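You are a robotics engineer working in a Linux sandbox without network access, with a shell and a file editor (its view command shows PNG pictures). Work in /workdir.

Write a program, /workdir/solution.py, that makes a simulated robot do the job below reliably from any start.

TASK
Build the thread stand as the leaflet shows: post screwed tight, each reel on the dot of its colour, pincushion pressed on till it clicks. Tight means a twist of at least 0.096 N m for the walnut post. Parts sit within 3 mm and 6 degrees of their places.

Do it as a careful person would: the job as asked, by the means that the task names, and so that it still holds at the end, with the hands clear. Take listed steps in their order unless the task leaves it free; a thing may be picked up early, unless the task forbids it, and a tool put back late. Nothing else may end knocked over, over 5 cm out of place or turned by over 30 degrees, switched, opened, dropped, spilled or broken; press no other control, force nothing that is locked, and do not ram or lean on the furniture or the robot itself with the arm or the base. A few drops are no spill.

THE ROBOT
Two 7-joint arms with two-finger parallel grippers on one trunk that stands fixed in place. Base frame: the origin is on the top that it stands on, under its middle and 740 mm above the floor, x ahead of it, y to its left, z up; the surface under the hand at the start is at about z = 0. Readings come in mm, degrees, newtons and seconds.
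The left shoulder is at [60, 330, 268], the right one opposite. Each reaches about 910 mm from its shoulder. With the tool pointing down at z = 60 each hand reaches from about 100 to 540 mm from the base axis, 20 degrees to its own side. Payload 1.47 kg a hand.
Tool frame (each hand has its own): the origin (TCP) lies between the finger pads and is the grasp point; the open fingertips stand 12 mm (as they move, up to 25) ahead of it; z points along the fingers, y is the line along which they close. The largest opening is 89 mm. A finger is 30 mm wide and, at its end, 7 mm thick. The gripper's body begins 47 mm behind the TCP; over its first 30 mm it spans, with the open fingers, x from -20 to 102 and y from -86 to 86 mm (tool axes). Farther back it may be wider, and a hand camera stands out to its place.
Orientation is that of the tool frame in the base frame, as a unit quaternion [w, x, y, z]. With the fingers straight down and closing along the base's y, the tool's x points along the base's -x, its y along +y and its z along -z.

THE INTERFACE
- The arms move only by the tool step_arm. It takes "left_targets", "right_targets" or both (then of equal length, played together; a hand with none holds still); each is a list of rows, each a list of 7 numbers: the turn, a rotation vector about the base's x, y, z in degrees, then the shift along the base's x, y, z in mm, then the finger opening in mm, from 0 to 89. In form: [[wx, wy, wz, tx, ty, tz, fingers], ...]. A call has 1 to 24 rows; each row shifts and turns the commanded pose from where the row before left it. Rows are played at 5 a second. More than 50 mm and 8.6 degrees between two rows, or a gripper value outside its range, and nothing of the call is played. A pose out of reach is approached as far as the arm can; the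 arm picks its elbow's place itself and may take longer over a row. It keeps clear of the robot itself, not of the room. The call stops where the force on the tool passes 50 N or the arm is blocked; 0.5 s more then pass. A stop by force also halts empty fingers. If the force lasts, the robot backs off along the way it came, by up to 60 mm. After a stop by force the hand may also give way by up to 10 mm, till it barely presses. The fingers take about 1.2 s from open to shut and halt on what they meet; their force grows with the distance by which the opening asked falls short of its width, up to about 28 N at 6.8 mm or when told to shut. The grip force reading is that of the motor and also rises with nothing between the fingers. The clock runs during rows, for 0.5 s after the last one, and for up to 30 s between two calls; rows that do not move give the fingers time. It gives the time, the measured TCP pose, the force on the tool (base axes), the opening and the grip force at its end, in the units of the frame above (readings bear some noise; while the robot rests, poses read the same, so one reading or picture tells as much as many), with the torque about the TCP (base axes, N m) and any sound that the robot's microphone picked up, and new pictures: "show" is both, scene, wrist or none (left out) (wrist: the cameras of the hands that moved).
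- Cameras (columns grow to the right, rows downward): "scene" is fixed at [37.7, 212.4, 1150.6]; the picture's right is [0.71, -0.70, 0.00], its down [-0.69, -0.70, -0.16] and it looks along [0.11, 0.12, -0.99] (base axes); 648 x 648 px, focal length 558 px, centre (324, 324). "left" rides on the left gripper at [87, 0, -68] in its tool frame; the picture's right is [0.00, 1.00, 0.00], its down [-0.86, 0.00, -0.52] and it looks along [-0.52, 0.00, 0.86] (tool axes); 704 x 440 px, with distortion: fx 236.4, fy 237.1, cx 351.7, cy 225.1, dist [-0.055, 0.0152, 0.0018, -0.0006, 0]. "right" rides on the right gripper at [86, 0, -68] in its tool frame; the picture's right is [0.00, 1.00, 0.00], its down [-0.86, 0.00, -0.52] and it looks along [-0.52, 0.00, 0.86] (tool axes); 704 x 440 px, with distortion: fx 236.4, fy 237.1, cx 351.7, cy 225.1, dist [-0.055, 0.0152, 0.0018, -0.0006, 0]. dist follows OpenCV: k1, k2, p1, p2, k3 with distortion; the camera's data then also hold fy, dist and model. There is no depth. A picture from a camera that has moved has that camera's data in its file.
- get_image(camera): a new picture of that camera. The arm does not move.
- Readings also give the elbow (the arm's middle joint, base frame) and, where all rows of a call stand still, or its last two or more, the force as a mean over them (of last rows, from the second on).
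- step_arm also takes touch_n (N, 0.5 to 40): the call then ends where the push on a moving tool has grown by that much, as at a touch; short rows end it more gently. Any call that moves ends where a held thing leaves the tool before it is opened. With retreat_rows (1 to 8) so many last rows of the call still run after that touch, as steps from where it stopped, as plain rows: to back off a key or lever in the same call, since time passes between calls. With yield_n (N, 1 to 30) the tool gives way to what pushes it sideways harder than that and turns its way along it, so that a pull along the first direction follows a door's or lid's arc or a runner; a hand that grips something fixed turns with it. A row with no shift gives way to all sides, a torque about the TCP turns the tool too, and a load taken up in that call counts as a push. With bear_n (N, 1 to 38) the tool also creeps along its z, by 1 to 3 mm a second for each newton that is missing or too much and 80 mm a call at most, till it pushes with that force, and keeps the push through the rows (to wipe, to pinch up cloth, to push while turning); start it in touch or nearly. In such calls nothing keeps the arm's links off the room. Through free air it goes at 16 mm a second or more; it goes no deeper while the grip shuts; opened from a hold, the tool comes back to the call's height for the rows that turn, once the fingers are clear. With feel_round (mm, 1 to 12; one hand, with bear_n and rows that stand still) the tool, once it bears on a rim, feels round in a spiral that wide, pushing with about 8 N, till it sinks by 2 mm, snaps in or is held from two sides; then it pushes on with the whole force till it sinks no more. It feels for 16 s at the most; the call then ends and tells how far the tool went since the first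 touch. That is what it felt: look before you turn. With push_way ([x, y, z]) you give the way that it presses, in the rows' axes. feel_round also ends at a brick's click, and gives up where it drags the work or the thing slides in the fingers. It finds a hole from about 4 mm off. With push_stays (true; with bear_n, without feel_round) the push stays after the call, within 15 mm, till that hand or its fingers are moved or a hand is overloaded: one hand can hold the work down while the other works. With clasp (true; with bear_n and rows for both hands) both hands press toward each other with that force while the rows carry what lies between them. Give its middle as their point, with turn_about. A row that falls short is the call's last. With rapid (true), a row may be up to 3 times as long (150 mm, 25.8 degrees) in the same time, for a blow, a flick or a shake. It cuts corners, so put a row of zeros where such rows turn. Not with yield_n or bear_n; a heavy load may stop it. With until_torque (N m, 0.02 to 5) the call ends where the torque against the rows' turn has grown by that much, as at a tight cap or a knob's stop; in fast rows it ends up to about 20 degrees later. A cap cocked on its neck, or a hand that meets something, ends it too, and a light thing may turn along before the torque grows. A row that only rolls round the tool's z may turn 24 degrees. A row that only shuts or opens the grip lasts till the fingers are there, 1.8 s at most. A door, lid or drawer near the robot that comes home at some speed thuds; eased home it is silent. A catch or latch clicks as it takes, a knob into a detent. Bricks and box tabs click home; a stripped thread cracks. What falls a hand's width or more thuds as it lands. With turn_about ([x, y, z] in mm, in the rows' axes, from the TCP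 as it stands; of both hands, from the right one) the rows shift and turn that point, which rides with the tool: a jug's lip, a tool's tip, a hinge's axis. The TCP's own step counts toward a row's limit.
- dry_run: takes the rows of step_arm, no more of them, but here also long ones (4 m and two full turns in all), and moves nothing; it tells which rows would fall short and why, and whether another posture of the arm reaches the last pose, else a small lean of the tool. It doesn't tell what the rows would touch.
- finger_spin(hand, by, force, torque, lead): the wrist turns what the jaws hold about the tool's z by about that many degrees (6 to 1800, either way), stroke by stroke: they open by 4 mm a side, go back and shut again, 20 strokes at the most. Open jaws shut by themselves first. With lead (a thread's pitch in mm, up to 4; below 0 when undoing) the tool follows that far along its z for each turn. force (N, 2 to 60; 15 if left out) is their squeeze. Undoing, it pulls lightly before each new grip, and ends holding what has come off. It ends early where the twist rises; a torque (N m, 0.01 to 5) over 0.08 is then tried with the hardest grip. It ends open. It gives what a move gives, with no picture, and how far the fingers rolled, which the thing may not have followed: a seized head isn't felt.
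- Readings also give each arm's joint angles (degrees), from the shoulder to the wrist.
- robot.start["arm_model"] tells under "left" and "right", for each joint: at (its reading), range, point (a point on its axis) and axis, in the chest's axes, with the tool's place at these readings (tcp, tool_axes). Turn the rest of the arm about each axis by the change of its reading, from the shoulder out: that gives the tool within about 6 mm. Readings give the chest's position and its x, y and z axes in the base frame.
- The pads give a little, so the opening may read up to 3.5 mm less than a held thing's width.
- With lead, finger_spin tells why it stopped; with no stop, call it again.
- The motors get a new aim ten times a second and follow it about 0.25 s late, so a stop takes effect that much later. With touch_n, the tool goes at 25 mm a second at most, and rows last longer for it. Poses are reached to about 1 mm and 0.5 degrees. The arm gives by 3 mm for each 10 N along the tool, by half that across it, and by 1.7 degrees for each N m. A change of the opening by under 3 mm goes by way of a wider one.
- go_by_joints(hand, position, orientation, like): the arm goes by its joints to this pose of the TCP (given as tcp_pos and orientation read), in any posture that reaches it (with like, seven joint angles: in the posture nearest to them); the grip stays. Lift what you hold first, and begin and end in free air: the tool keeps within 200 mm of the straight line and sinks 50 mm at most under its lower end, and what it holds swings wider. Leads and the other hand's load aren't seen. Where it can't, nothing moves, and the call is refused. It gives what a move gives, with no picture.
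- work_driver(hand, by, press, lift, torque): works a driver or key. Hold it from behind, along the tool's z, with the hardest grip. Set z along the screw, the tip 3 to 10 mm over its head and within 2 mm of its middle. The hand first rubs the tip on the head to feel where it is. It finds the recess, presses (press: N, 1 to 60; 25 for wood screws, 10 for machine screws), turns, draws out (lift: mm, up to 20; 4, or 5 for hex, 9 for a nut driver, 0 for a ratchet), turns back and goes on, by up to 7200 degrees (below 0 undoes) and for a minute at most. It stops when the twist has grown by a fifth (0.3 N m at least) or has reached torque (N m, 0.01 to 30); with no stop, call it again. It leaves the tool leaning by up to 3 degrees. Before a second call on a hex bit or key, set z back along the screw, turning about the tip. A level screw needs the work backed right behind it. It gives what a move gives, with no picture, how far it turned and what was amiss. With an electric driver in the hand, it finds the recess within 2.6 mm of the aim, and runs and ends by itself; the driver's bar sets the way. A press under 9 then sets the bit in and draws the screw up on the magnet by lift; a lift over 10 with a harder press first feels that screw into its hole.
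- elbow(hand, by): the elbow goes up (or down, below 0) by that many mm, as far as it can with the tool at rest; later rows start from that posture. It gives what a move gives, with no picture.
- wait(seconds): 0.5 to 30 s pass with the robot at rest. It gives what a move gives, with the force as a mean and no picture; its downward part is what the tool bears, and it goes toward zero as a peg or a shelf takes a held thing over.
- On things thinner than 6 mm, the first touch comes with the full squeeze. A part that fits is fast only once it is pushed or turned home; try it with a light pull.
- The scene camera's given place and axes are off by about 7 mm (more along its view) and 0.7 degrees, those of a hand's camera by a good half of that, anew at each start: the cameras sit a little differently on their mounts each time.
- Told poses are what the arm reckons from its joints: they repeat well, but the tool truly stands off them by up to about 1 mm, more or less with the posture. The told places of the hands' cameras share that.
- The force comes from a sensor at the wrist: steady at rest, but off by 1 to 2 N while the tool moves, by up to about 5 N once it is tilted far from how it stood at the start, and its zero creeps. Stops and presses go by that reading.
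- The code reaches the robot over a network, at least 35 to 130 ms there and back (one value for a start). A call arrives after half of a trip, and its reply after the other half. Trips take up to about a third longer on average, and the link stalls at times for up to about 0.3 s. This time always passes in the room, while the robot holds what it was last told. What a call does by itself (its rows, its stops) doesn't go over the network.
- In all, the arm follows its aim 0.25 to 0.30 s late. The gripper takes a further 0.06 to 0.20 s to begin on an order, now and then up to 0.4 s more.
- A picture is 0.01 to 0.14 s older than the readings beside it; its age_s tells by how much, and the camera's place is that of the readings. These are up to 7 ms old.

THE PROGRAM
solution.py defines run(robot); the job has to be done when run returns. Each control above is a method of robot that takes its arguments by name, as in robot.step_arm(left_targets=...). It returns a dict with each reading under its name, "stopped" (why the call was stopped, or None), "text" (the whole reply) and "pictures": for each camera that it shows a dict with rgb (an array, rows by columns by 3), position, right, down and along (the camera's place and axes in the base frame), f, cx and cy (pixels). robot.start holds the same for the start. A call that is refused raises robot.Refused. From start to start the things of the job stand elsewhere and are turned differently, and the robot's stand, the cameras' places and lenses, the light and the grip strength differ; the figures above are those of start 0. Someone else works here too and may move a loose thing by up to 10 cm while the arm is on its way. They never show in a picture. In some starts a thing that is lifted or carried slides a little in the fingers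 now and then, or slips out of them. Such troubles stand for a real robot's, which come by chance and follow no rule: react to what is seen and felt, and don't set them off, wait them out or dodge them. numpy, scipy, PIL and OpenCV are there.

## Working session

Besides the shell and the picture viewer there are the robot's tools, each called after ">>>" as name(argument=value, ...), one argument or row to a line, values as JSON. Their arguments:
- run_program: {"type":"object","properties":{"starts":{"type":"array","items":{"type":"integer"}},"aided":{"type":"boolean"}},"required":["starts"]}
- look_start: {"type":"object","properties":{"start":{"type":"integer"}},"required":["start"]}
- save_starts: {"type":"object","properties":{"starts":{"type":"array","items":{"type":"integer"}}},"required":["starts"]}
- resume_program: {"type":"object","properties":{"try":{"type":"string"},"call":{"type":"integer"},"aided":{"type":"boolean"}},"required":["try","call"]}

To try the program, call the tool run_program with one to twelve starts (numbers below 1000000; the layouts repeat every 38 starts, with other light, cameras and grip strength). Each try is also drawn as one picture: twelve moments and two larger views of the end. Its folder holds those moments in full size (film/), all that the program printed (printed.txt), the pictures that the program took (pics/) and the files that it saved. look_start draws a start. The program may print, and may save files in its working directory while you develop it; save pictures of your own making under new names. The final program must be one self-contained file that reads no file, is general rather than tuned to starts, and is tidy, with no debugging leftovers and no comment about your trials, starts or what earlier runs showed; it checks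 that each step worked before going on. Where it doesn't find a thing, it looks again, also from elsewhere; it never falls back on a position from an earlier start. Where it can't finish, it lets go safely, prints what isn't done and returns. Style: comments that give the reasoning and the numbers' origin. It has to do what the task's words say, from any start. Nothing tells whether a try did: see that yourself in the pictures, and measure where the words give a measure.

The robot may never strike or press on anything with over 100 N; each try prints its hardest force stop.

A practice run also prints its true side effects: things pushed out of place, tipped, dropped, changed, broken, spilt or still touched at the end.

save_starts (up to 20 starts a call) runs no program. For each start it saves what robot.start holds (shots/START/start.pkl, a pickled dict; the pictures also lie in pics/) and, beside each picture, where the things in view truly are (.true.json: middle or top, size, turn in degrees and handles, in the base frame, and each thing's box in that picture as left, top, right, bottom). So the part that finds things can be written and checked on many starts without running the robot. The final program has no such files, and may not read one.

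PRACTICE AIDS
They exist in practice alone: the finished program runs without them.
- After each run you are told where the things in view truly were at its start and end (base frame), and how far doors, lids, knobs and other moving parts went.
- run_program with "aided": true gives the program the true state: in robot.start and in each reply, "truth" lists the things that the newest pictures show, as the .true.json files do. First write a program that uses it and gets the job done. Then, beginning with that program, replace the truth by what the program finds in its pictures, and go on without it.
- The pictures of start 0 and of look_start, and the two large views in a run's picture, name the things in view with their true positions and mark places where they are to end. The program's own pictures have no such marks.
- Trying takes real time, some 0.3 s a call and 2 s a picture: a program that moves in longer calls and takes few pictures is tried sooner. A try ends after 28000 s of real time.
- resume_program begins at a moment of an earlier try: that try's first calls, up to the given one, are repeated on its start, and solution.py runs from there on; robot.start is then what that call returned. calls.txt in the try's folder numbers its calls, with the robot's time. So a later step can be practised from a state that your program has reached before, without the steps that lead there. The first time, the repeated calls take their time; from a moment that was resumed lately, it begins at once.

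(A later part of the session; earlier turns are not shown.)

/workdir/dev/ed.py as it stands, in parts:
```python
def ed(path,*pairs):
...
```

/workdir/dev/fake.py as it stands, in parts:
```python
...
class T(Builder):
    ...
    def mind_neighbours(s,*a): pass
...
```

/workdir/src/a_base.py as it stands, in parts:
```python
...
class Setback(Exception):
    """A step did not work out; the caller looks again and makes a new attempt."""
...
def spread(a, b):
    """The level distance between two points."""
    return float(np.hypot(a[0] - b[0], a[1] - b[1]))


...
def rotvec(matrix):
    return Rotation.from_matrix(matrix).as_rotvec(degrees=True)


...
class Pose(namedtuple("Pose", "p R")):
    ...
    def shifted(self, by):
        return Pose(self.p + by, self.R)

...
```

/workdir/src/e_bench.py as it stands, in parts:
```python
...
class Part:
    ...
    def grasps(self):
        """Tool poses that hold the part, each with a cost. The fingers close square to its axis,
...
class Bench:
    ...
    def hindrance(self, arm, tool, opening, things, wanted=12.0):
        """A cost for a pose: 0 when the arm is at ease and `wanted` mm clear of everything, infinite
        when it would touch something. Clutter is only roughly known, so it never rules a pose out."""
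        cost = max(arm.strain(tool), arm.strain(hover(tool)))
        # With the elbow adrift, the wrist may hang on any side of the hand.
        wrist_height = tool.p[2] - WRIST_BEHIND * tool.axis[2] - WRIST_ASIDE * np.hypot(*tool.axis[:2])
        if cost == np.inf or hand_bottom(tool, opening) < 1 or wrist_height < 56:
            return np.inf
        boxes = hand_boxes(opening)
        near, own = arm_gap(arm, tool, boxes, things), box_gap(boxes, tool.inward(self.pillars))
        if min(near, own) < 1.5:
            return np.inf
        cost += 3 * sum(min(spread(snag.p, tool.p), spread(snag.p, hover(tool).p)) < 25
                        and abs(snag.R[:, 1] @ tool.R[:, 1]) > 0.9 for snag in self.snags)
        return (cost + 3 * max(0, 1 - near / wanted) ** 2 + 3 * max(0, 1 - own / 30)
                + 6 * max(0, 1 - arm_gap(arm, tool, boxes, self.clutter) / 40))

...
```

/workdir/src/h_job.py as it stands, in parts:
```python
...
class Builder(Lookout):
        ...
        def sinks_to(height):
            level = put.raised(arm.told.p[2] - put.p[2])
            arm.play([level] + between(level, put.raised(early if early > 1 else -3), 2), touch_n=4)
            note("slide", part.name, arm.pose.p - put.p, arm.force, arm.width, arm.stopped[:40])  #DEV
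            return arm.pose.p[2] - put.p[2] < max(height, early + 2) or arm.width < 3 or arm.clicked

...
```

```bash
cd /workdir; cat src/h_job.py; cat dev/wrap.py
```

```text
# ---------------------------------------------------------------- the job

ATTEMPTS = 12
EASY = 2.6          # a transfer that costs more is better split in two, by way of the table
TIGHT = 0.15        # N m: the task asks for 0.096, and the wrist's reading is good to about 0.02
PITCH = 1.25        # mm, of the stud's M8 thread
PEG_ROOM = 150.0    # how far a peg must be from an arm's axis for a hand to get at it
MOST_DRAG = 42.0    # nothing is to end 50 mm out of place


class Builder(Lookout):
    """Takes the steps of the leaflet."""

    def go(self, arm, goal):
        """Travels to the pose, if need be from the plain posture."""
        if not self.travel(arm, goal):
            self.rise(arm, arm.bearing(goal.p))
            if not self.travel(arm, goal):
                self.snags.append(goal)
                raise Setback(f"the {arm.side} arm finds no way")

    def creep(self, arm, goal, errand):
        """Goes the last stretch slowly, and no farther than to a light touch."""
        if not arm.line(goal, step=5, touch_n=5):
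            note("touch", arm.pose.p - goal.p, arm.force, arm.stopped)  #DEV
            self.snags.append(goal)
            raise Setback(f"the hand was stopped on its way to the {errand}")

    def tester(self, arm):
        """A test for poses that asks the robot itself, but not twice about nearly the same pose."""
        verdicts = []

        def reached(tool):
            for other, verdict in verdicts:
                if np.abs(other.R - tool.R).max() < (0.02 if verdict else 0.15) and np.abs(other.p - tool.p).max() < 8:
                    return verdict
            if len(verdicts) < 50:
                verdicts.append((tool, self.reaches(arm, tool)))
                note("reach", verdicts[-1][1], desc(arm, tool))  #DEV
                return verdicts[-1][1]
            return False
        return reached

    def first_reached(self, arm, choices):
        return next(filter(self.tester(arm), (tool for _, tool in choices)), None)

    def handiest(self, offers, point):
        """The arm and the pose, out of each arm's ranked choices, that is best and within reach."""
        for arm, choices in sorted([offer for offer in offers if offer[1]],
                                   key=lambda offer: offer[1][0][0] + self.parked(offer[0])):
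            self.use(arm, point)
            tool = self.first_reached(arm, choices)
            if tool:
                return arm, tool
        raise Setback("neither hand gets at the stand")

    def choose(self, part):
        """The arm and the pick for a part, and whether it can go straight to its seat from there."""
        @functools.cache
        def transfers(arm, direct):
            if direct:
                return self.transfers(arm, part, lambda grasp: self.mountings(arm, part, grasp))
            spots = self.spots(part)
            return self.transfers(arm, part, lambda grasp: self.settings(arm, part, grasp, spots))

        for direct, most in ((True, np.inf if part.staged else EASY), (False, np.inf), (True, np.inf)):
            offers = [(arm, [one for one in transfers(arm, direct) if one[0] < most]) for arm in self.arms]
            for arm, options in sorted([offer for offer in offers if offer[1]],
                                       key=lambda offer: offer[1][0][0] + 0.4 * self.parked(offer[0])):
                self.use(arm, part.middle)
                arm.opening = part.opening
                reached = self.tester(arm)
                pick = next((pick for _, pick, put in options if reached(put) and reached(pick)), None)
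                note("plan", part.name, arm.side, direct, part.room, options[0][0], pick and desc(arm, pick))  #DEV
                if pick:
                    return arm, pick, direct
        return None

    def plan(self, part):
        for part.room in (FINGER_ROOM, *CORNERED_ROOMS):
            choice = self.choose(part)
            if choice:
                return choice
        # It may not lie as it seemed from afar.
        self.mistakes.append((part.kind, part.middle))
        part.lose(part.middle)
        raise Setback(f"neither hand can take the {part.name}")

    def grip(self, arm, part):
        arm.set_fingers(0)
        width = arm.width
        note("grip", part.name, width, arm.force)  #DEV
        if not -5 < width - part.form.width < (part.room - 2 if part.cornered else 5):
            arm.set_fingers(part.opening)
            raise Setback(f"the fingers closed to {width:.0f} mm on the {part.name}")

    def take(self, arm, part, pick):
        """Looks at the part from afar and from close above, grips it and lifts it."""
        self.go(arm, hover(pick))
        views = []
        for last in (False, True):
            before = part.middle
            views.append(self.look(arm))
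            self.examine(views, part)
            aim = pick.shifted(part.middle - before)
            change, pick = min(((np.linalg.norm(tool.p - aim.p) + np.linalg.norm(rotvec(tool.R @ aim.R.T)), tool)
                                for _, tool in part.grasps()), key=lambda one: one[0], default=(np.inf, None))
            if not last:
                self.mind_neighbours(views[0], part)
            if change > 15 or self.hindrance(arm, pick, part.opening, self.things(part)) == np.inf:
                raise Setback(f"the {part.name} does not lie as it seemed")
            if last:
                self.creep(arm, pick, part.name)
            elif not arm.line(self.clear_of(pick, part), step=20):
                self.snags.append(pick)
                raise Setback(f"the hand was stopped above the {part.name}")
        self.grip(arm, part)
        grasp = part.held_by(arm.pose)
        part.handled = True
        # The pads bring the part to the middle between them.
        arm.load, arm.grasp = part, grasp.shifted([0, -grasp.outward(np.mean(part.form.hold) * UP)[1], 0])
        # No part weighs 1 N, so a pull of several means that it is fast or caught.
        if not arm.line(pick.raised(10), step=5, touch_n=7) and arm.width > 3:
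            note("pull", arm.pose.p - pick.p, arm.force, arm.stopped)  #DEV
            part.fast = True
            arm.line(pick, step=5, touch_n=7)
            self.let_go(arm)
            raise Setback(f"the {part.name} does not come up")
        if arm.width < 3 or not arm.line(pick.raised(40), step=10):
            raise Setback(f"the {part.name} did not come up with the hand")

    @staticmethod
    def clear_of(tool, part):
        """The pose raised till the open fingertips are well above the part."""
        top = part.pose.outward(part.shape.skin)[:, 2].max()
        return tool.raised(max(0, top + 8 - tool.outward(fingertip(part.opening) * UP)[2]))

    def let_go(self, arm):
        part = arm.load
        part.pose = arm.pose.carrying(arm.grasp)
        arm.load = None
        arm.set_fingers(part.opening)
        self.back_off(arm, part)

    def back_off(self, arm, part):
        """Goes straight up till the fingers are clear of the part, and on to where it is in full view."""
        clear, aloof = self.clear_of(arm.told, part), hover(arm.told)
        arm.play(between(arm.told, clear, 12) + between(clear, aloof.raised(max(0, clear.p[2] - aloof.p[2])), 25))

    def set_down(self, arm):
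        """Stands the held part on a free spot of the table."""
        part = arm.load
        part.pose = arm.pose.carrying(arm.grasp)
        put = self.first_reached(arm, self.settings(arm, part, arm.grasp, self.spots(part)))
        if put is None:
            self.rise(arm)
            raise Setback(f"there is no place to set the {part.name} down")
        note("set down", part.name, desc(arm, put), put.p)  #DEV
        self.go(arm, put.raised(30 + part.form.slack))
        seen = self.measure_grasp(self.look(arm))
        held = put.carrying(arm.grasp)
        if seen and part.form.steady / 2 < angle_between(held.axis, UP) < 30:
            upright = put.turned(swing(held.axis, UP), held.p)
            put = upright if self.hindrance(arm, upright, part.opening, self.things(part)) < np.inf else put
        put = put.raised(max(-part.shape.bottom(put.carrying(arm.grasp)), -hand_bottom(put, part.opening)))
        if seen:
            arm.line(put.raised(12), step=10)
        # So light a touch may be feigned as the arm sets off, so one that comes too early is tried again.
        for _ in range(3):
            arm.line(put.raised(-5), step=1.5, touch_n=2.5)
            note("set", arm.pose.p - put.p, arm.force, arm.stopped[:60])  #DEV
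            if arm.pose.p[2] < put.p[2] + 4 or arm.width < 3:
                break
        if "blocked" in arm.stopped:
            self.snags.append(put)
            raise Setback(f"the arm is blocked before the {part.name} stands")
        self.let_go(arm)
        axes = swing(part.pose.axis, UP) @ part.pose.R if part.lean < 30 else part.pose.R
        part.pose, part.staged = part.shape.resting(part.middle, 0, axes), True

    def mount(self, arm):
        """Carries the held part over its pin, sees how both stand, and puts it on."""
        part = arm.load
        top = max(other.pose.p[2] + other.shape.height for other in self.parts if other.fitted)
        for _ in range(3):
            put = self.first_reached(arm, self.mountings(arm, part, arm.grasp))
            if put is None:
                raise Setback(f"the {part.name} is not held so that it can be put on")
            note("mount", part.name, desc(arm, put))  #DEV
            early = put.carrying(arm.grasp).p[2] - part.seat.p[2]
            put = put.raised(-early)
            self.go(arm, put.raised(max(top + 20 - part.seat.p[2], part.pin + 35 + part.form.slack)))
            for height in (part.pin + 10, part.pin + 3):
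                put = self.aim(arm, put)
                if put is None or self.hindrance(arm, put.raised(early), part.opening, self.things(part)) == np.inf:
                    break
                arm.told = arm.pose
                arm.line(put.raised(max(arm.pose.p[2] - put.p[2], height)), step=10)
                self.creep(arm, put.raised(height), part.base.name)
            else:
                return self.slide_on(arm, put, early)
        raise Setback(f"the {part.name} does not keep its place in the fingers")

    def aim(self, arm, put):
        """Sees the part and its pin in one picture, in which the camera's errors nearly cancel, and
        gives the mounting nearest to the planned one; None if things have changed too much for that."""
        part, view = arm.load, self.look(arm)
        if not self.measure_grasp(view):
            raise Setback(f"the {part.name} is not seen in the hand")
        self.measure_stand([view], part)
        _, new = min(part.mountings(arm.grasp), key=lambda one: one[0] + np.abs(one[1].R - put.R).max(), default=(0, None))
        return new if new and spread(new.p, put.p) < 15 else None

    def slide_on(self, arm, put, early):
        """Lowers the part on its pin, feeling for the hole if it meets the pin's top, and lets go."""
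        part = arm.load
        arm.told, arm.clicked = arm.pose, False
        note("aim", arm.pose.p - put.p, rotvec(arm.pose.R @ put.R.T))  #DEV

        def sinks_to(height):
            level = put.raised(arm.told.p[2] - put.p[2])
            arm.play([level] + between(level, put.raised(early if early > 1 else -3), 2), touch_n=4)
            note("slide", part.name, arm.pose.p - put.p, arm.force, arm.width, arm.stopped[:40])  #DEV
            return arm.pose.p[2] - put.p[2] < max(height, early + 2) or arm.width < 3 or arm.clicked

        # A first stop may be a mere graze. Once a part is well on its pin, it finds its own way
        # down, better than when it is held.
        if not any(sinks_to(max(part.pin - 12, 3)) for _ in range(2)):
            arm.play([arm.told] * 3, bear_n=8, feel_round=4, push_way=[0, 0, -1])
            note("feel", arm.pose.p - put.p, arm.force, tail(arm))  #DEV
            arm.told = arm.pose
            put = put.shifted((arm.pose.p - put.p) * [1, 1, 0])
            if not sinks_to(part.pin - 3):
                raise Setback(f"the {part.name} does not find its pin")
        if part is self.cushion and arm.width > 3:
            self.press(arm)
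        part.fast = arm.clicked
        self.let_go(arm)
        self.check_seat([self.look(arm)], part)

    def press(self, arm):
        """Presses no harder than it takes, since the arm also pushes sideways as it gives. Between
        pushes the fingers open, so that a pincushion that is cocked can right itself."""
        for force in (10, 16, 24, 32):
            if arm.clicked:
                return
            if force > 10:
                arm.set_fingers(self.cushion.opening)
                arm.set_fingers(0)
            arm.play([arm.told] * 8, bear_n=force, push_way=[0, 0, -1])
            arm.told = arm.pose
            note("press", force, arm.pose.p, arm.force, tail(arm))  #DEV

    def screw_post(self):
        """Takes the post's head from straight above and spins it till the twist is reached."""
        post, things = self.post, self.things(self.post)
        height = (post.form.pinch + fingertip(post.form.width) - post.form.depth) * UP
        point = post.seat.outward(height)

        def choices(arm):
            """The fingers sweep round as they spin, and the wrist needs room to roll both ways."""
            azimuths = arm.bearing(point) + np.arange(-90, 91, 30)
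            costs = [abs(azimuth - arm.bearing(point)) / 90
                     + sum(self.hindrance(arm, tool_pose(point, azimuth + roll), post.opening, things) for roll in (-60, 0, 60))
                     for azimuth in azimuths]
            return [(costs[k], tool_pose(point, azimuths[k])) for k in np.argsort(costs)]

        arm, grip = self.handiest([(arm, choices(arm)) for arm in self.arms], point)
        arm.opening = post.opening
        self.go(arm, grip.raised(60))
        self.check_seat([self.look(arm)], post)
        grip = Pose(post.seat.outward(height), grip.R)
        arm.told = arm.pose
        arm.line(grip.raised(60))
        self.creep(arm, grip, "post")
        for _ in range(3):
            arm.call("finger_spin", by=900, force=20, torque=TIGHT, lead=PITCH)
            note("spin", arm.pose.p - grip.p, tail(arm))  #DEV
            tight = "torque asked" in arm.stopped
            if tight:
                break
        arm.set_fingers(post.opening)
        self.back_off(arm, post)
        if not tight:
            # It has not taken the thread, and is to be put on anew.
            post.pose = post.seat.raised(5)
            raise Setback("the post does not get tight")
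        post.place, post.pin = BOSS_TOP * UP, STUD_TOP - BOSS_TOP
        self.check_seat([self.look(arm)], post)

    def make_room(self):
        """No hand gets at a peg that is close by an arm's column. The foot is then drawn away by its stud."""
        foot = self.foot

        def room(shift):
            return min(arm.radius(foot.pose.outward(peg) + shift) for arm in self.arms for peg in PEGS.values())

        if room(0) > PEG_ROOM - 15:
            return
        others, rest = cKDTree(np.vstack([self.things(foot), self.clutter])[:, :2]), self.foot_found - foot.pose.p
        shifts = [rest + length * heading(angle) for angle in range(0, 360, 10) for length in (0, MOST_DRAG - 10, MOST_DRAG)]
        shift = max(shifts, key=lambda shift: room(shift) - 9 * max(0, FOOT.radius + 8 - others.query((foot.pose.p + shift)[:2])[0]))
        pegs = FOOT.skin[(FOOT.skin[:, 2] > BOSS_TOP) & (np.hypot(*FOOT.skin[:, :2].T) > PEG_CIRCLE / 2)]
        things = np.vstack([self.things(foot), foot.pose.outward(pegs)])
        arm, pick = self.handiest([(arm, self.ranked(arm, foot, foot.grasps(), things)) for arm in self.arms], foot.pose.p)
        note("drag", arm.side, desc(arm, pick), shift, room(shift))  #DEV
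        arm.opening, before = foot.opening, foot.pose
        self.go(arm, pick.raised(70))
        self.measure_stand([self.look(arm)], self.post)
        pick = pick.shifted(foot.pose.p - before.p)
        arm.line(pick.raised(70))
        self.creep(arm, pick, "stud")
        self.grip(arm, foot)
        # Under the drag the arm lags by some millimetres, which a second pull makes up.
        any(arm.line(pick.shifted(shift), step=3) for _ in range(2))
        note("dragged", arm.pose.p - pick.p, arm.force, arm.stopped)  #DEV
        foot.pose = foot.pose.shifted((arm.pose.p - pick.p) * [1, 1, 0])
        arm.set_fingers(foot.opening)
        arm.line(arm.told.raised(70), step=12)
        self.measure_stand([self.look(arm)], self.post)
        if spread(foot.pose.p, before.p + shift) > 10:
            raise Setback("the foot did not come along")

    def add(self, part):
        """One step of the leaflet. A part that no hand can take straight to its seat goes by way of the table."""
        self.find(part)
        for _ in range(4):
            if part.seated:
                break
            arm, pick, direct = self.plan(part)
            self.take(arm, part, pick)
            if direct:
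                self.mount(arm)
            else:
                self.set_down(arm)
        if not part.seated:
            raise Setback(f"the {part.name} is not in its seat yet")
        if part is self.post:
            self.screw_post()
        part.pose = Pose(part.seat.p, swing(part.pose.axis, UP) @ part.pose.R)
        part.fitted = True

    def recover(self):
        """After a setback the hands go up, and a part that is still in the fingers is set down."""
        for arm in self.arms:
            if arm.load:
                # Fingers from which a part has slipped need a moment to shut.
                arm.play([arm.told] * 4)
                if arm.width < 3:
                    arm.load.lose(arm.pose.p)
                    arm.load = None
            if not self.parked(arm):
                arm.line(arm.told.raised(np.clip(200 - arm.told.p[2], 0, 70)), step=10)
            if arm.load:
                self.set_down(arm)

    def insist(self, step, *arguments):
        """Tries a step till it works."""
        for attempt in range(ATTEMPTS):
            try:
                if attempt:
                    self.recover()
                return step(*arguments)
            except Setback as setback:
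                print(f"{setback}; trying again")
                note("SETBACK", setback)  #DEV
        raise Impasse(f"a step failed {ATTEMPTS} times")

    def build(self):
        offsets = itertools.cycle(SURVEY_OFFSETS)
        self.insist(lambda: self.get_bearings(next(offsets) - SURVEY_OFFSETS[0]))
        self.insist(self.make_room)
        for part in self.parts[1:]:
            self.insist(self.add, part)

    def leave(self):
        """Empties the hands without letting anything fall, and takes them clear."""
        for arm in self.arms:
            with contextlib.suppress(Setback):
                if arm.load:
                    self.recover()
            with contextlib.suppress(Setback):
                if arm.load:
                    arm.line(arm.told.raised(-arm.told.p[2]), step=4, touch_n=3)
                    self.let_go(arm)
                self.park(arm)


def run(robot):
    builder = Builder(robot)
    try:
        builder.build()
    except Impasse as impasse:
        print(f"Giving up: {impasse}.")
        note("IMPASSE", impasse)  #DEV
    builder.leave()
    undone = [part.name for part in builder.parts if not part.fitted]
    print(f"Not put on: {', '.join(undone)}." if undone else "The thread stand is built.")


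# ---- development wrapper: log + recorded views
import pickle, time, traceback, re
_LOG = open("log.txt", "w", buffering=1); _REC = []; _ST = {"t": 0, "n": 0, "truth": {}}
def _f(x):
    if isinstance(x, np.ndarray): return "[" + " ".join(f"{v:.1f}" for v in x.ravel()) + "]"
    if isinstance(x, (float, np.floating)): return f"{x:.2f}"
    if isinstance(x, dict): return " ".join(f"{k}={_f(v)}" for k, v in x.items())
    return str(x).replace("\n", " | ")
def note(*a): print(f"{_ST['t']:.0f}s #{_ST['n']} v{len(_REC)-1}", *map(_f, a), file=_LOG)
def desc(a, t): return f"r{a.radius(t.p):.0f} th{a.bearing(t.p):.0f} roll{wrap(t.azimuth-a.bearing(t.p)):.0f} t{t.tilt:.0f}"
def tail(arm): return ' | '.join(l for l in arm.reply['text'].split('\n') if not re.match('left_|right_|chest|t:',l))[:330]
def sounds(arm): return {k: v for k, v in arm.reply.items() if "sound" in k}
class _Robot:
    def __init__(self, robot): self._r = robot; self.start = robot.start; self.Refused = robot.Refused
    def __getattr__(self, name):
        def call(**k):
            _ST["n"] += 1
            r = getattr(self._r, name)(**k); _ST["t"] = r.get("t", _ST["t"]); _ST["last"] = r
            B = _ST.get("B")
            for a in B.arms if B and name not in ("dry_run", "get_image") else []:
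                w = r[a.side + "_gripper_width"]
                if a.load and abs(w - a.width) > 1.2: note("WIDTH", a.load.name, a.width, w, np.array(r[a.side + "_tcp_pos"]), (r.get("stopped") or "")[:90])
            for l in r["text"].split("\n"):
                if "heard" in l: note("SOUND", l)
            if name == "dry_run" and "short" in r["text"]: note("dry", re.sub(r"(, \d+)+", "", r["text"])[:170])
            return r
        return call
_look = Lookout.look
def _rec(self, arm):
    v = _look(self, arm); r = _ST["last"]; pic = dict(r["pictures"][arm.side])
    pic["rgb"] = cv2.imencode(".png", pic["rgb"])[1]
    _REC.append(dict(side=arm.side, pic=pic, p=arm.pose.p, R=arm.pose.R, w=arm.width, lens=tuple(arm.lens), truth=r.get("truth"), t=_ST["t"], n=_ST["n"],
                     load=arm.load and self.parts.index(arm.load), grasp=arm.grasp and tuple(arm.grasp), joints=arm.joints,
                     parts=[(p.pose and tuple(p.pose), p.fitted) for p in self.parts]))
    _ST["B"] = self
    return v
Lookout.look = _rec
_run = run
def run(robot):
    try: _run(_Robot(robot))
    except Exception: print(traceback.format_exc()[-700:]); note(traceback.format_exc())
    B = _ST.get("B"); note("END", B and [p.name for p in B.parts if not p.fitted], "cpu", time.process_time())
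    pickle.dump(dict(views=_REC, chart=B and [q.astype(np.float32) for q in (B.top, B.bare, B.boards, B.clutter)], lens=B and [tuple(a.lens) for a in B.arms]), open("rec.pkl", "wb"))
```

```bash
cd /workdir; cat dev/ed.py; cat dev/sum.py; ls runs; grep -h " plan " runs/015*/log.txt | awk '{print $5,$6,$7,$8,$9,$10,$11,$12,$13,$14,$15}' | head -90
```

```text
def ed(path,*pairs):
    p='/workdir/src/'+path; s=open(p).read()
    for old,new in zip(pairs[::2],pairs[1::2]):
        if isinstance(old,tuple):
            i=s.index(old[0]); j=s.index(old[1],i) if old[1] else len(s); s=s[:i]+new+s[j:]
        else:
            assert s.count(old)==1,(s.count(old),old); s=s.replace(old,new)
    open(p,'w').write(s)
import sys,glob,re
for d in sorted(glob.glob(f'/workdir/runs/{sys.argv[1]}_start*'),key=lambda d:int(d.split('start')[1])):
    try: L=open(d+'/log.txt').read().split('\n')
    except FileNotFoundError: print(d,'no log'); continue
    s=int(d.split('start')[1]); print('==',s,f'(L{s%38})',[l for l in L if ' END ' in l][0][:110] if any(' END ' in l for l in L) else 'no end')
    for l in L:
        if re.search(r' (SETBACK|IMPASSE|WIDTH|Traceback|straighten|stand anew|pull|touch)',l) or ('SOUND' in l and 'snap' not in l): print('   ',re.sub(r' #\d+','',l).replace('SETBACK ','! ')[:int(sys.argv[2]) if len(sys.argv)>2 else 130])
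003_start0
004_start0
005_start0
006_start0
007_start16
007_start28
007_start35
007_start5
008_start11
008_start12
008_start14
008_start15
008_start18
008_start2
008_start22
008_start25
008_start3
008_start32
008_start36
008_start4
009_start0
009_start14
009_start22
009_start6
010_start0
010_start14
010_start16
010_start22
010_start36
010_start6
011_start1
011_start11
011_start18
011_start2
011_start22
011_start25
011_start28
011_start33
011_start35
011_start4
011_start5
011_start6
012_start2
012_start22
012_start28
012_start35
012_start5
012_start6
013_start14
013_start16
013_start25
013_start28
013_start35
013_start4
014_start11
014_start12
014_start16
014_start18
014_start25
014_start32
015_start1
015_start33
015_start36
015_start49
015_start5
015_start54
post left True 16.00 0.45 r527 th-74 roll74 t0  
green reel left True 16.00 0.59 r341 th85 roll-85 t-10 
blue reel left True 16.00 0.59 r247 th21 roll-21 t-10 
red reel left False 16.00 1.54 r421 th48 roll-48 t-0 
red reel right True 16.00 0.87 r549 th53 roll-8 t0 
yellow reel left True 16.00 0.59 r326 th37 roll-37 t-10 
tier left True 16.00 0.29 r347 th-60 roll60 t-0  
thimble left True 16.00 0.93 r293 th75 roll-75 t-0  
thimble left True 16.00 2.39 r374 th67 roll23 t0  
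pincushion left True 16.00 0.99 None     
pincushion right True 16.00 1.99 r119 th23 roll7 t-28  
post left True 16.00 0.50 r526 th-74 roll74 t0  
green reel left True 16.00 0.59 r250 th13 roll47 t-10 
blue reel left True 16.00 1.30 r151 th-84 roll9 t-28 
red reel right True 16.00 1.17 r707 th68 roll-113 t-10 
yellow reel left True 16.00 0.59 r321 th69 roll-69 t-10 
tier left True 16.00 0.29 r346 th-60 roll60 t-0  
thimble left True 16.00 0.95 r254 th91 roll-91 t-0  
thimble left True 16.00 1.15 r303 th33 roll-33 t-0  
pincushion left True 16.00 1.73 r540 th-88 roll148 t-18  
post right False 16.00 3.97 r874 th12 roll3 t50  
post right True 16.00 0.33 r568 th14 roll-14 t0  
green reel right True 16.00 0.87 r198 th63 roll-3 t-10 
blue reel right True 16.00 0.59 r411 th66 roll-66 t-10 
red reel right True 16.00 0.88 r357 th47 roll-47 t-10 
yellow reel right True 16.00 0.59 r509 th8 roll-8 t-10 
tier right True 16.00 0.73 r691 th18 roll-18 t10  
thimble right True 16.00 1.55 r216 th-1 roll1 t-10  
thimble right True 16.00 0.93 r314 th68 roll-68 t0  
pincushion right False 16.00 3.50 r851 th16 roll-1 t50  
pincushion right True 16.00 0.29 r534 th6 roll-6 t0  
post left True 16.00 0.73 r563 th-80 roll110 t-10  
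green reel left True 16.00 0.59 r288 th30 roll-30 t-10 
blue reel left True 16.00 0.59 r283 th13 roll-13 t-10 
red reel left False 16.00 1.30 r393 th34 roll-34 t-0 
red reel right True 16.00 0.87 r553 th56 roll94 t0 
yellow reel left True 16.00 0.59 r385 th80 roll-80 t-10 
tier left True 16.00 0.31 r372 th-71 roll71 t-0  
thimble left False 16.00 3.01 r320 th62 roll-36 t-18  
thimble left True 16.00 0.87 r366 th55 roll-55 t0  
thimble left True 16.00 1.60 r236 th104 roll-59 t-10  
pincushion left True 16.00 0.29 r509 th-67 roll67 t0  
post right True 16.00 0.73 r310 th-72 roll72 t-10  
green reel left True 16.00 0.59 r241 th-66 roll66 t-10 
blue reel left True 16.00 0.59 r437 th-60 roll60 t-10 
red reel left True 16.00 0.65 r484 th-68 roll68 t-10 
yellow reel left True 16.00 2.16 None    
yellow reel right False 16.00 0.82 r437 th91 roll-31 t0 
yellow reel left True 16.00 1.27 None    
yellow reel right True 16.00 4.38 r496 th63 roll-63 t10 
yellow reel left True 16.00 1.27 None    
yellow reel right True 16.00 4.38 r496 th63 roll-63 t10 
yellow reel left True 16.00 1.23 None    
yellow reel right True 16.00 4.44 r457 th52 roll-52 t40 
tier right True 16.00 1.54 r157 th-36 roll6 t-18  
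thimble left True 16.00 0.87 r494 th-62 roll2 t10  
thimble left True 16.00 0.87 r353 th-60 roll60 t-0  
thimble right False 16.00 22.94 r305 th30 roll116 t40  
thimble left False 9 4.68 r543 th-64 roll19 t60  
thimble right False 16.00 21.98 r305 th30 roll120 t40  
thimble right False 16.00 22.09 r304 th30 roll112 t50  
thimble right False 16.00 22.94 r305 th30 roll116 t40  
thimble left True 16.00 4.35 r743 th-68 roll128 t-18  
thimble right True 16.00 2.16 r357 th23 roll127 t-10  
pincushion right True 16.00 0.29 r322 th-89 roll89 t0  
post left True 16.00 0.47 r525 th-74 roll74 t-0  
green reel left True 16.00 0.92 r389 th62 roll33 t60 
green reel left True 16.00 0.59 r393 th-37 roll82 t-10 
blue reel left True 16.00 0.59 r341 th39 roll-39 t-10 
red reel left False 16.00 1.66 r500 th47 roll-47 t0 
red reel left False 16.00 1.81 r551 th51 roll-51 t-0 
red reel left False 16.00 1.39 r510 th21 roll69 t0 
red reel right True 16.00 0.87 r565 th52 roll83 t0 
red reel right False 16.00 0.79 r627 th52 roll113 t-10 
red reel right True 16.00 1.37 r563 th52 roll83 t0 
yellow reel right True 16.00 1.63 r551 th86 roll-146 t-18 
tier right True 16.00 0.29 r400 th64 roll-64 t-0  
thimble left True 16.00 0.87 r375 th98 roll-98 t-0  
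thimble left False 16.00 2.71 r284 th76 roll-78 t60  
thimble left True 16.00 1.13 r403 th48 roll-48 t0  
pincushion left True 16.00 0.29 r494 th-64 roll64 t-0  
```

```bash
cd /workdir; cat dev/fake.py | head -80
```

```text
from plan import *
import h
class Fake:
    class Refused(Exception): pass
    def __init__(s,st):
        s.start=st; s.r=dict(st); s.B=None; s.t=0
    def pose(s,side):
        w,x,y,z=s.r[side+'_orientation']; return Pose(np.array(s.r[side+'_tcp_pos'],float),Rotation.from_quat([x,y,z,w]).as_matrix())
    def put(s,side,P):
        x,y,z,w=Rotation.from_matrix(P.R).as_quat(); s.r=dict(s.r); s.r[side+'_orientation']=[w,x,y,z]; s.r[side+'_tcp_pos']=list(P.p)
        a=[a for a in s.B.arms if a.side==side][0]; j=list(s.r[side+'_joint angles']); j[0]=a.sense*a.bearing(a.posture(P)[0]); j[4]=0; j[5]=80; s.r[side+'_joint angles']=j; s.r['stopped']=None; s.r['text']='heard click'
    def step_arm(s,**k):
        side='left' if 'left_targets' in k else 'right'; P=s.pose(side); rows=k[side+'_targets']; assert 1<=len(rows)<=24
        for r in rows:
            assert np.linalg.norm(r[:3])<=8.6 and np.linalg.norm(r[3:6])<=50,r
            P=Pose(P.p+r[3:6],turn(r[:3])@P.R)
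        s.put(side,P); s.r[side+'_gripper_width']=r[6] or s.cur.form.width; s.t+=len(rows)*.2+.6; return s.r
    def dry_run(s,**k): return {'text':'ok'}
    def go_by_joints(s,**k): return s.r
    def finger_spin(s,**k): s.r=dict(s.r,stopped='torque asked'); return s.r
h.sounds=h.tail=lambda a:''
class T(Builder):
    def look(s,arm): return None
    def examine(s,v,p): s.robot.cur=p
    def mind_neighbours(s,*a): pass
    def measure_grasp(s,*a): return True
    def measure_stand(s,*a): pass
    def get_bearings(s,*a): s.foot_found=s.foot.pose.p; s.robot.cur=s.foot
    def check_seat(s,v,p): p.pose=p.seat; p.fast=True
for s in map(int,sys.argv[1:]):
    B=bench(s,T); B.robot=Fake(B.robot.start); B.robot.B=B; B.widen_swings()
    for a in B.arms: a.robot=B.robot
    log=[]; h.note=lambda *a: log.append(' '.join(map(h._f,a))) if a[0] in('plan','SETBACK','set down','mount','drag') else None
    B.build(); print(s,round(B.robot.t),[p.name for p in B.parts if not p.fitted]); print('\n'.join(log))
```

```bash
cd /workdir/dev; cat > /tmp/e.py <<'EOF'
from ed import ed
ed('e_bench.py',
"""        cost += 3 * sum(min(spread(snag.p""",
"""        # A pose with nothing to spare would be ruled out by the least correction on the spot.
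        cost += 2 * (min(near, own) < 2.5 or cost > 0.97)
        cost += 3 * sum(min(spread(snag.p""")
ed('h_job.py',
"ATTEMPTS = 12","ATTEMPTS = 20",
("            aim = pick.shifted(part.middle - before)","            if last:\n                self.creep"),
"""            if not last:
                self.mind_neighbours(views[0], part)
            pick = self.regrasp(arm, part, pick.shifted(part.middle - before))
""",
"""    def take(self, arm, part, pick):""",
"""    def regrasp(self, arm, part, planned):
        \"\"\"The free pick that is most like the planned one, now that the part has been seen better.\"\"\"
        things = self.things(part)
        changes = [(np.linalg.norm(tool.p - planned.p) + np.linalg.norm(rotvec(tool.R @ planned.R.T)), tool)
                   for _, tool in part.grasps()]
        for change, tool in sorted(changes, key=lambda one: one[0]):
            if change < 15 and self.hindrance(arm, tool, part.opening, things) < np.inf:
                return tool
        raise Setback(f"the {part.name} does not lie as it seemed")

    def take(self, arm, part, pick):""",
"        def sinks_to(height):","        def sinks_to(height, force=4):",
"2), touch_n=4)","2), touch_n=force)",
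"""        if not any(sinks_to(max(part.pin - 12, 3)) for _ in range(2)):""",
"""        if not any(sinks_to(max(part.pin - 12, 3), force) for force in (4, 7)):""",
)
EOF
PYTHONPATH=. python /tmp/e.py; cd ..; ./build.sh; cd dev; time python fake.py 25 0 2>&1 | cut -c1-120
```

```text
2084 solution.py
25 363 []
drag left r595 roll77 t0 [39.5 14.4 0.0] 152.69
plan post right True 16.00 0.73 r309 roll72 t-10
mount post r200 roll-28 t-10
plan green reel left True 16.00 0.78 r229 roll41 t-10
mount green reel r637 roll41 t-10
plan blue reel right True 16.00 1.29 r533 roll132 t-18
mount blue reel r249 roll18 t-18
plan red reel left True 16.00 0.64 r516 roll-102 t-10
mount red reel r549 roll-115 t-10
plan yellow reel left True 16.00 1.35 r415 roll63 t0
mount yellow reel r616 roll77 t0
plan tier right True 16.00 1.62 r159 roll-8 t-28
mount tier r201 roll-71 t-28
plan thimble right True 16.00 1.67 r459 roll-79 t0
mount thimble r182 roll53 t0
plan thimble right True 16.00 1.93 r580 roll-127 t-10
mount thimble r223 roll32 t-10
plan pincushion right True 16.00 0.29 r396 roll93 t0
mount pincushion r198 roll-28 t0
0 333 []
plan post left True 16.00 0.48 r524 roll74 t0
mount post r226 roll35 t0
plan green reel left True 16.00 0.59 r304 roll13 t-10
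mount green reel r275 roll-43 t-10
plan blue reel left True 16.00 0.59 r411 roll-34 t-10
mount blue reel r241 roll33 t-10
plan red reel left False 16.00 1.74 r249 roll-79 t0
set down red reel r397 roll94 t0 [390.0 110.0 44.6]
plan red reel right True 16.00 0.87 r550 roll7 t0
mount red reel r584 roll35 t0
plan yellow reel left True 16.00 0.59 r322 roll-60 t-10
mount yellow reel r224 roll-52 t-10
plan tier left True 16.00 0.33 r345 roll60 t0
mount tier r226 roll35 t-0
plan thimble left True 16.00 0.93 r347 roll-79 t0
mount thimble r252 roll-67 t0
plan thimble left True 16.00 1.13 r322 roll-50 t0
mount thimble r205 roll96 t0
plan pincushion left True 16.00 0.29 r541 roll68 t0
mount pincushion r226 roll35 t0
real	0m34.703s
user	0m35.054s
sys	0m0.081s
```

>>> run_program(
  starts=[78,91,97,102,105,113],
  aided=false,
)

```text
start 78: the program ran to its end; ended at 808 s after 514 calls; force stops 0; side effects: none; picture: runs/016_start78/film.png
truly, at the start (base frame, mm): iron stand foot middle [500.0, -55.0, 33.0], turned 0.0 degrees; cotton reel middle [272.0, -27.0, 21.0], turned -91.0 degrees; cotton reel middle [130.0, -24.0, 15.0], turned -7.0 degrees; cotton reel middle [218.0, 11.0, 21.0], turned -2.0 degrees; cotton reel middle [495.0, -219.0, 21.0], turned 176.0 degrees; round tier middle [670.0, -69.0, 21.0], turned 0.0 degrees; steel thimble middle [4.0, -200.0, 11.0], turned 169.0 degrees; steel thimble middle [63.0, -201.0, 11.0], turned 58.0 degrees; walnut post middle [875.0, -99.0, 64.0], turned 0.0 degrees; pincushion middle [776.0, -16.0, 30.0], turned -88.0 degrees; thread stand leaflet middle [586.0, 305.0, 133.0], turned 3.0 degrees; spool board middle [220.0, -95.0, 4.0], turned 0.0 degrees; tier board middle [755.0, -69.0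, 10.0], turned 0.0 degrees
truly, at the end (base frame, mm): iron stand foot middle [500.0, -55.0, 33.0], turned 0.0 degrees; cotton reel middle [466.0, -88.0, 37.0], turned 155.0 degrees; cotton reel middle [534.0, -88.0, 37.0], turned -125.0 degrees; cotton reel middle [534.0, -21.0, 37.0], turned 7.0 degrees; round tier middle [500.0, -55.0, 109.0], turned -1.0 degrees; steel thimble middle [459.0, -54.0, 114.0], turned 28.0 degrees; steel thimble middle [541.0, -56.0, 114.0], turned 17.0 degrees; walnut post middle [500.0, -55.0, 78.0], turned -6.0 degrees; pincushion middle [500.0, -55.0, 143.0], turned -88.0 degrees
The thread stand is built.

start 91: the program ran to its end; ended at 656 s after 385 calls; force stops 0; side effects: none; picture: runs/016_start91/film.png
truly, at the start (base frame, mm): iron stand foot middle [546.0, -103.0, 33.0], turned -1.0 degrees; cotton reel middle [150.0, 12.0, 21.0], turned -108.0 degrees; cotton reel middle [319.0, 34.0, 21.0], turned -2.0 degrees; cotton reel middle [290.0, -345.0, 21.0], turned 153.0 degrees; cotton reel middle [286.0, -76.0, 21.0], turned 121.0 degrees; round tier middle [720.0, -119.0, 21.0], turned 0.0 degrees; steel thimble middle [187.0, -50.0, 11.0], turned -37.0 degrees; steel thimble middle [420.0, 0.0, 11.0], turned 62.0 degrees; walnut post middle [925.0, -149.0, 64.0], turned 0.0 degrees; pincushion middle [675.0, -23.0, 22.0], turned 175.0 degrees; thread stand leaflet middle [551.0, 262.0, 133.0], turned 0.0 degrees; tier board middle [805.0, -119.0, 10.0], turned 0.0 degrees; spool board middle [270.0, -145.0, 4.0], turned 0.0 degrees
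truly, at the end (base frame, mm): iron stand foot middle [546.0, -103.0, 33.0], turned -1.0 degrees; cotton reel middle [512.0, -136.0, 37.0], turned 153.0 degrees; cotton reel middle [580.0, -137.0, 37.0], turned -82.0 degrees; cotton reel middle [580.0, -69.0, 37.0], turned 163.0 degrees; cotton reel middle [513.0, -69.0, 37.0], turned -139.0 degrees; round tier middle [547.0, -102.0, 109.0], turned 0.0 degrees; steel thimble middle [505.0, -102.0, 114.0], turned -56.0 degrees; steel thimble middle [587.0, -102.0, 114.0], turned 43.0 degrees; walnut post middle [546.0, -103.0, 78.0], turned -8.0 degrees; pincushion middle [546.0, -103.0, 143.0], turned 175.0 degrees
The thread stand is built.

start 97: the program ran to its end; ended at 790 s after 510 calls; force stops 0; side effects: none; picture: runs/016_start97/film.png
truly, at the start (base frame, mm): iron stand foot middle [245.0, 200.0, 33.0], turned -90.0 degrees; cotton reel middle [338.0, 482.0, 21.0], turned 177.0 degrees; cotton reel middle [99.0, 756.0, 21.0], turned 146.0 degrees; cotton reel middle [306.0, 584.0, 21.0], turned 137.0 degrees; cotton reel middle [95.0, 562.0, 21.0], turned 97.0 degrees; round tier middle [305.0, -131.0, 19.0], turned 90.0 degrees; steel thimble middle [186.0, 648.0, 19.0], turned -49.0 degrees; steel thimble middle [390.0, 635.0, 11.0], turned -6.0 degrees; walnut post middle [201.0, -175.0, 64.0], turned -90.0 degrees; pincushion middle [236.0, -279.0, 22.0], turned 11.0 degrees; thread stand leaflet middle [604.0, 225.0, 133.0], turned -90.0 degrees; tier board middle [231.0, -55.0, 10.0], turned -90.0 degrees; gingham napkin middle [559.0, -197.0, 20.0], its own corners [[465.0, -145.0, 1.0], [502.0, -243.0, 1.0], [565.0, -322.0, 1.0], [677.0, -142.0, 2.0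]], 23% lying open; spool board middle [205.0, 480.0, 4.0], turned -90.0 degrees
truly, at the end (base frame, mm): iron stand foot middle [245.0, 200.0, 33.0], turned -90.0 degrees; cotton reel middle [211.0, 233.0, 37.0], turned -57.0 degrees; cotton reel middle [211.0, 167.0, 37.0], turned 46.0 degrees; cotton reel middle [278.0, 166.0, 37.0], turned 55.0 degrees; cotton reel middle [279.0, 234.0, 37.0], turned 92.0 degrees; round tier middle [245.0, 200.0, 109.0], turned 89.0 degrees; steel thimble middle [244.0, 159.0, 114.0], turned 151.0 degrees; steel thimble middle [245.0, 241.0, 114.0], turned -39.0 degrees; walnut post middle [245.0, 200.0, 78.0], turned -12.0 degrees; pincushion middle [245.0, 200.0, 143.0], turned 117.0 degrees
the left arm stopped on its way: stopped in row 9 (left hand): the held thing left the tool; the commanded pose is now the measured one; trying again
The thread stand is built.

start 102: the program ran to its end; ended at 815 s after 552 calls; force stops 0; side effects: none; picture: runs/016_start102/film.png
truly, at the start (base frame, mm): iron stand foot middle [245.0, 200.0, 33.0], turned -90.0 degrees; cotton reel middle [330.0, 393.0, 21.0], turned 82.0 degrees; cotton reel middle [294.0, 490.0, 21.0], turned 109.0 degrees; cotton reel middle [358.0, 706.0, 21.0], turned 132.0 degrees; cotton reel middle [205.0, 331.0, 29.0], turned -90.0 degrees; round tier middle [231.0, 30.0, 21.0], turned -90.0 degrees; steel thimble middle [40.0, 664.0, 11.0], turned -116.0 degrees; steel thimble middle [16.0, 611.0, 11.0], turned 148.0 degrees; walnut post middle [201.0, -175.0, 64.0], turned -90.0 degrees; pincushion middle [168.0, -283.0, 22.0], turned -133.0 degrees; thread stand leaflet middle [618.0, 160.0, 133.0], turned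 -91.0 degrees; spool board middle [205.0, 480.0, 4.0], turned -90.0 degrees; gingham napkin middle [559.0, -197.0, 20.0], its own corners [[465.0, -145.0, 1.0], [502.0, -243.0, 1.0], [565.0, -322.0, 1.0], [677.0, -142.0, 2.0]], 23% lying open; tier board middle [231.0, -55.0, 10.0], turned -90.0 degrees
truly, at the end (base frame, mm): iron stand foot middle [245.0, 200.0, 33.0], turned -90.0 degrees; cotton reel middle [211.0, 234.0, 37.0], turned -154.0 degrees; cotton reel middle [211.0, 166.0, 37.0], turned 5.0 degrees; cotton reel middle [279.0, 166.0, 37.0], turned 54.0 degrees; cotton reel middle [279.0, 234.0, 37.0], turned -50.0 degrees; round tier middle [245.0, 200.0, 109.0], turned -90.0 degrees; steel thimble middle [246.0, 158.0, 114.0], turned 115.0 degrees; steel thimble middle [245.0, 240.0, 114.0], turned -156.0 degrees; walnut post middle [245.0, 200.0, 78.0], turned 164.0 degrees; pincushion middle [245.0, 200.0, 143.0], turned -163.0 degrees
the left arm stopped on its way: stopped in row 14 (left hand): the held thing left the tool; the commanded pose is now the measured one; trying again
The thread stand is built.

start 105: the program ran to its end; ended at 703 s after 419 calls; force stops 0; side effects: none; picture: runs/016_start105/film.png
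truly, at the start (base frame, mm): iron stand foot middle [245.0, 200.0, 33.0], turned -90.0 degrees; cotton reel middle [288.0, 326.0, 21.0], turned -107.0 degrees; cotton reel middle [66.0, 657.0, 21.0], turned -72.0 degrees; cotton reel middle [384.0, 581.0, 21.0], turned -78.0 degrees; cotton reel middle [65.0, 204.0, 21.0], turned 27.0 degrees; round tier middle [231.0, 30.0, 21.0], turned -90.0 degrees; steel thimble middle [177.0, 537.0, 19.0], turned -145.0 degrees; steel thimble middle [274.0, 573.0, 11.0], turned -29.0 degrees; walnut post middle [201.0, -175.0, 64.0], turned -90.0 degrees; pincushion middle [170.0, -122.0, 30.0], turned 8.0 degrees; thread stand leaflet middle [605.0, 169.0, 133.0], turned -91.0 degrees; gingham napkin middle [559.0, -197.0, 20.0], its own corners [[464.0, -145.0, 1.0], [502.0, -244.0, 1.0], [565.0, -322.0, 1.0], [677.0, -142.0, 2.0]], 23% lying open; spool board middle [205.0, 480.0, 4.0], turned -90.0 degrees; tier board middle [231.0, -55.0, 10.0], turned -90.0 degrees
truly, at the end (base frame, mm): iron stand foot middle [245.0, 199.0, 33.0], turned -90.0 degrees; cotton reel middle [211.0, 233.0, 37.0], turned 28.0 degrees; cotton reel middle [211.0, 165.0, 37.0], turned -173.0 degrees; cotton reel middle [279.0, 165.0, 37.0], turned -147.0 degrees; cotton reel middle [278.0, 233.0, 37.0], turned 124.0 degrees; round tier middle [245.0, 198.0, 109.0], turned -90.0 degrees; steel thimble middle [245.0, 238.0, 114.0], turned 168.0 degrees; steel thimble middle [246.0, 158.0, 114.0], turned -117.0 degrees; pincushion middle [245.0, 199.0, 143.0], turned 8.0 degrees
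The thread stand is built.

start 113: the program ran to its end; ended at 677 s after 472 calls; force stops 0; side effects: none; picture: runs/016_start113/film.png
truly, at the start (base frame, mm): iron stand foot middle [289.0, 202.0, 33.0], turned -89.0 degrees; cotton reel middle [21.0, 533.0, 21.0], turned 88.0 degrees; cotton reel middle [325.0, 556.0, 21.0], turned -65.0 degrees; cotton reel middle [204.0, 544.0, 29.0], turned -4.0 degrees; round tier middle [231.0, 30.0, 21.0], turned -90.0 degrees; steel thimble middle [281.0, 629.0, 11.0], turned 25.0 degrees; steel thimble middle [379.0, 431.0, 11.0], turned -45.0 degrees; walnut post middle [201.0, -175.0, 64.0], turned -90.0 degrees; pincushion middle [182.0, -297.0, 22.0], turned 41.0 degrees; tier board middle [231.0, -55.0, 10.0], turned -90.0 degrees; thread stand leaflet middle [604.0, 246.0, 133.0], turned -87.0 degrees; gingham napkin middle [559.0, -197.0, 20.0], its own corners [[464.0, -145.0, 1.0], [502.0, -244.0, 1.0], [565.0, -322.0, 1.0], [677.0, -142.0, 2.0]], 23% lying open; spool board middle [205.0, 480.0, 4.0], turned -90.0 degrees
truly, at the end (base frame, mm): iron stand foot middle [289.0, 202.0, 33.0], turned -89.0 degrees; cotton reel middle [255.0, 236.0, 37.0], turned 115.0 degrees; cotton reel middle [256.0, 167.0, 37.0], turned 165.0 degrees; cotton reel middle [323.0, 169.0, 37.0], turned 33.0 degrees; cotton reel middle [322.0, 236.0, 37.0], turned 6.0 degrees; round tier middle [289.0, 201.0, 109.0], turned -87.0 degrees; steel thimble middle [287.0, 242.0, 114.0], turned -36.0 degrees; steel thimble middle [291.0, 161.0, 114.0], turned 161.0 degrees; walnut post middle [289.0, 202.0, 78.0], turned -85.0 degrees; pincushion middle [289.0, 202.0, 143.0], turned 166.0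 degrees
The thread stand is built.
```

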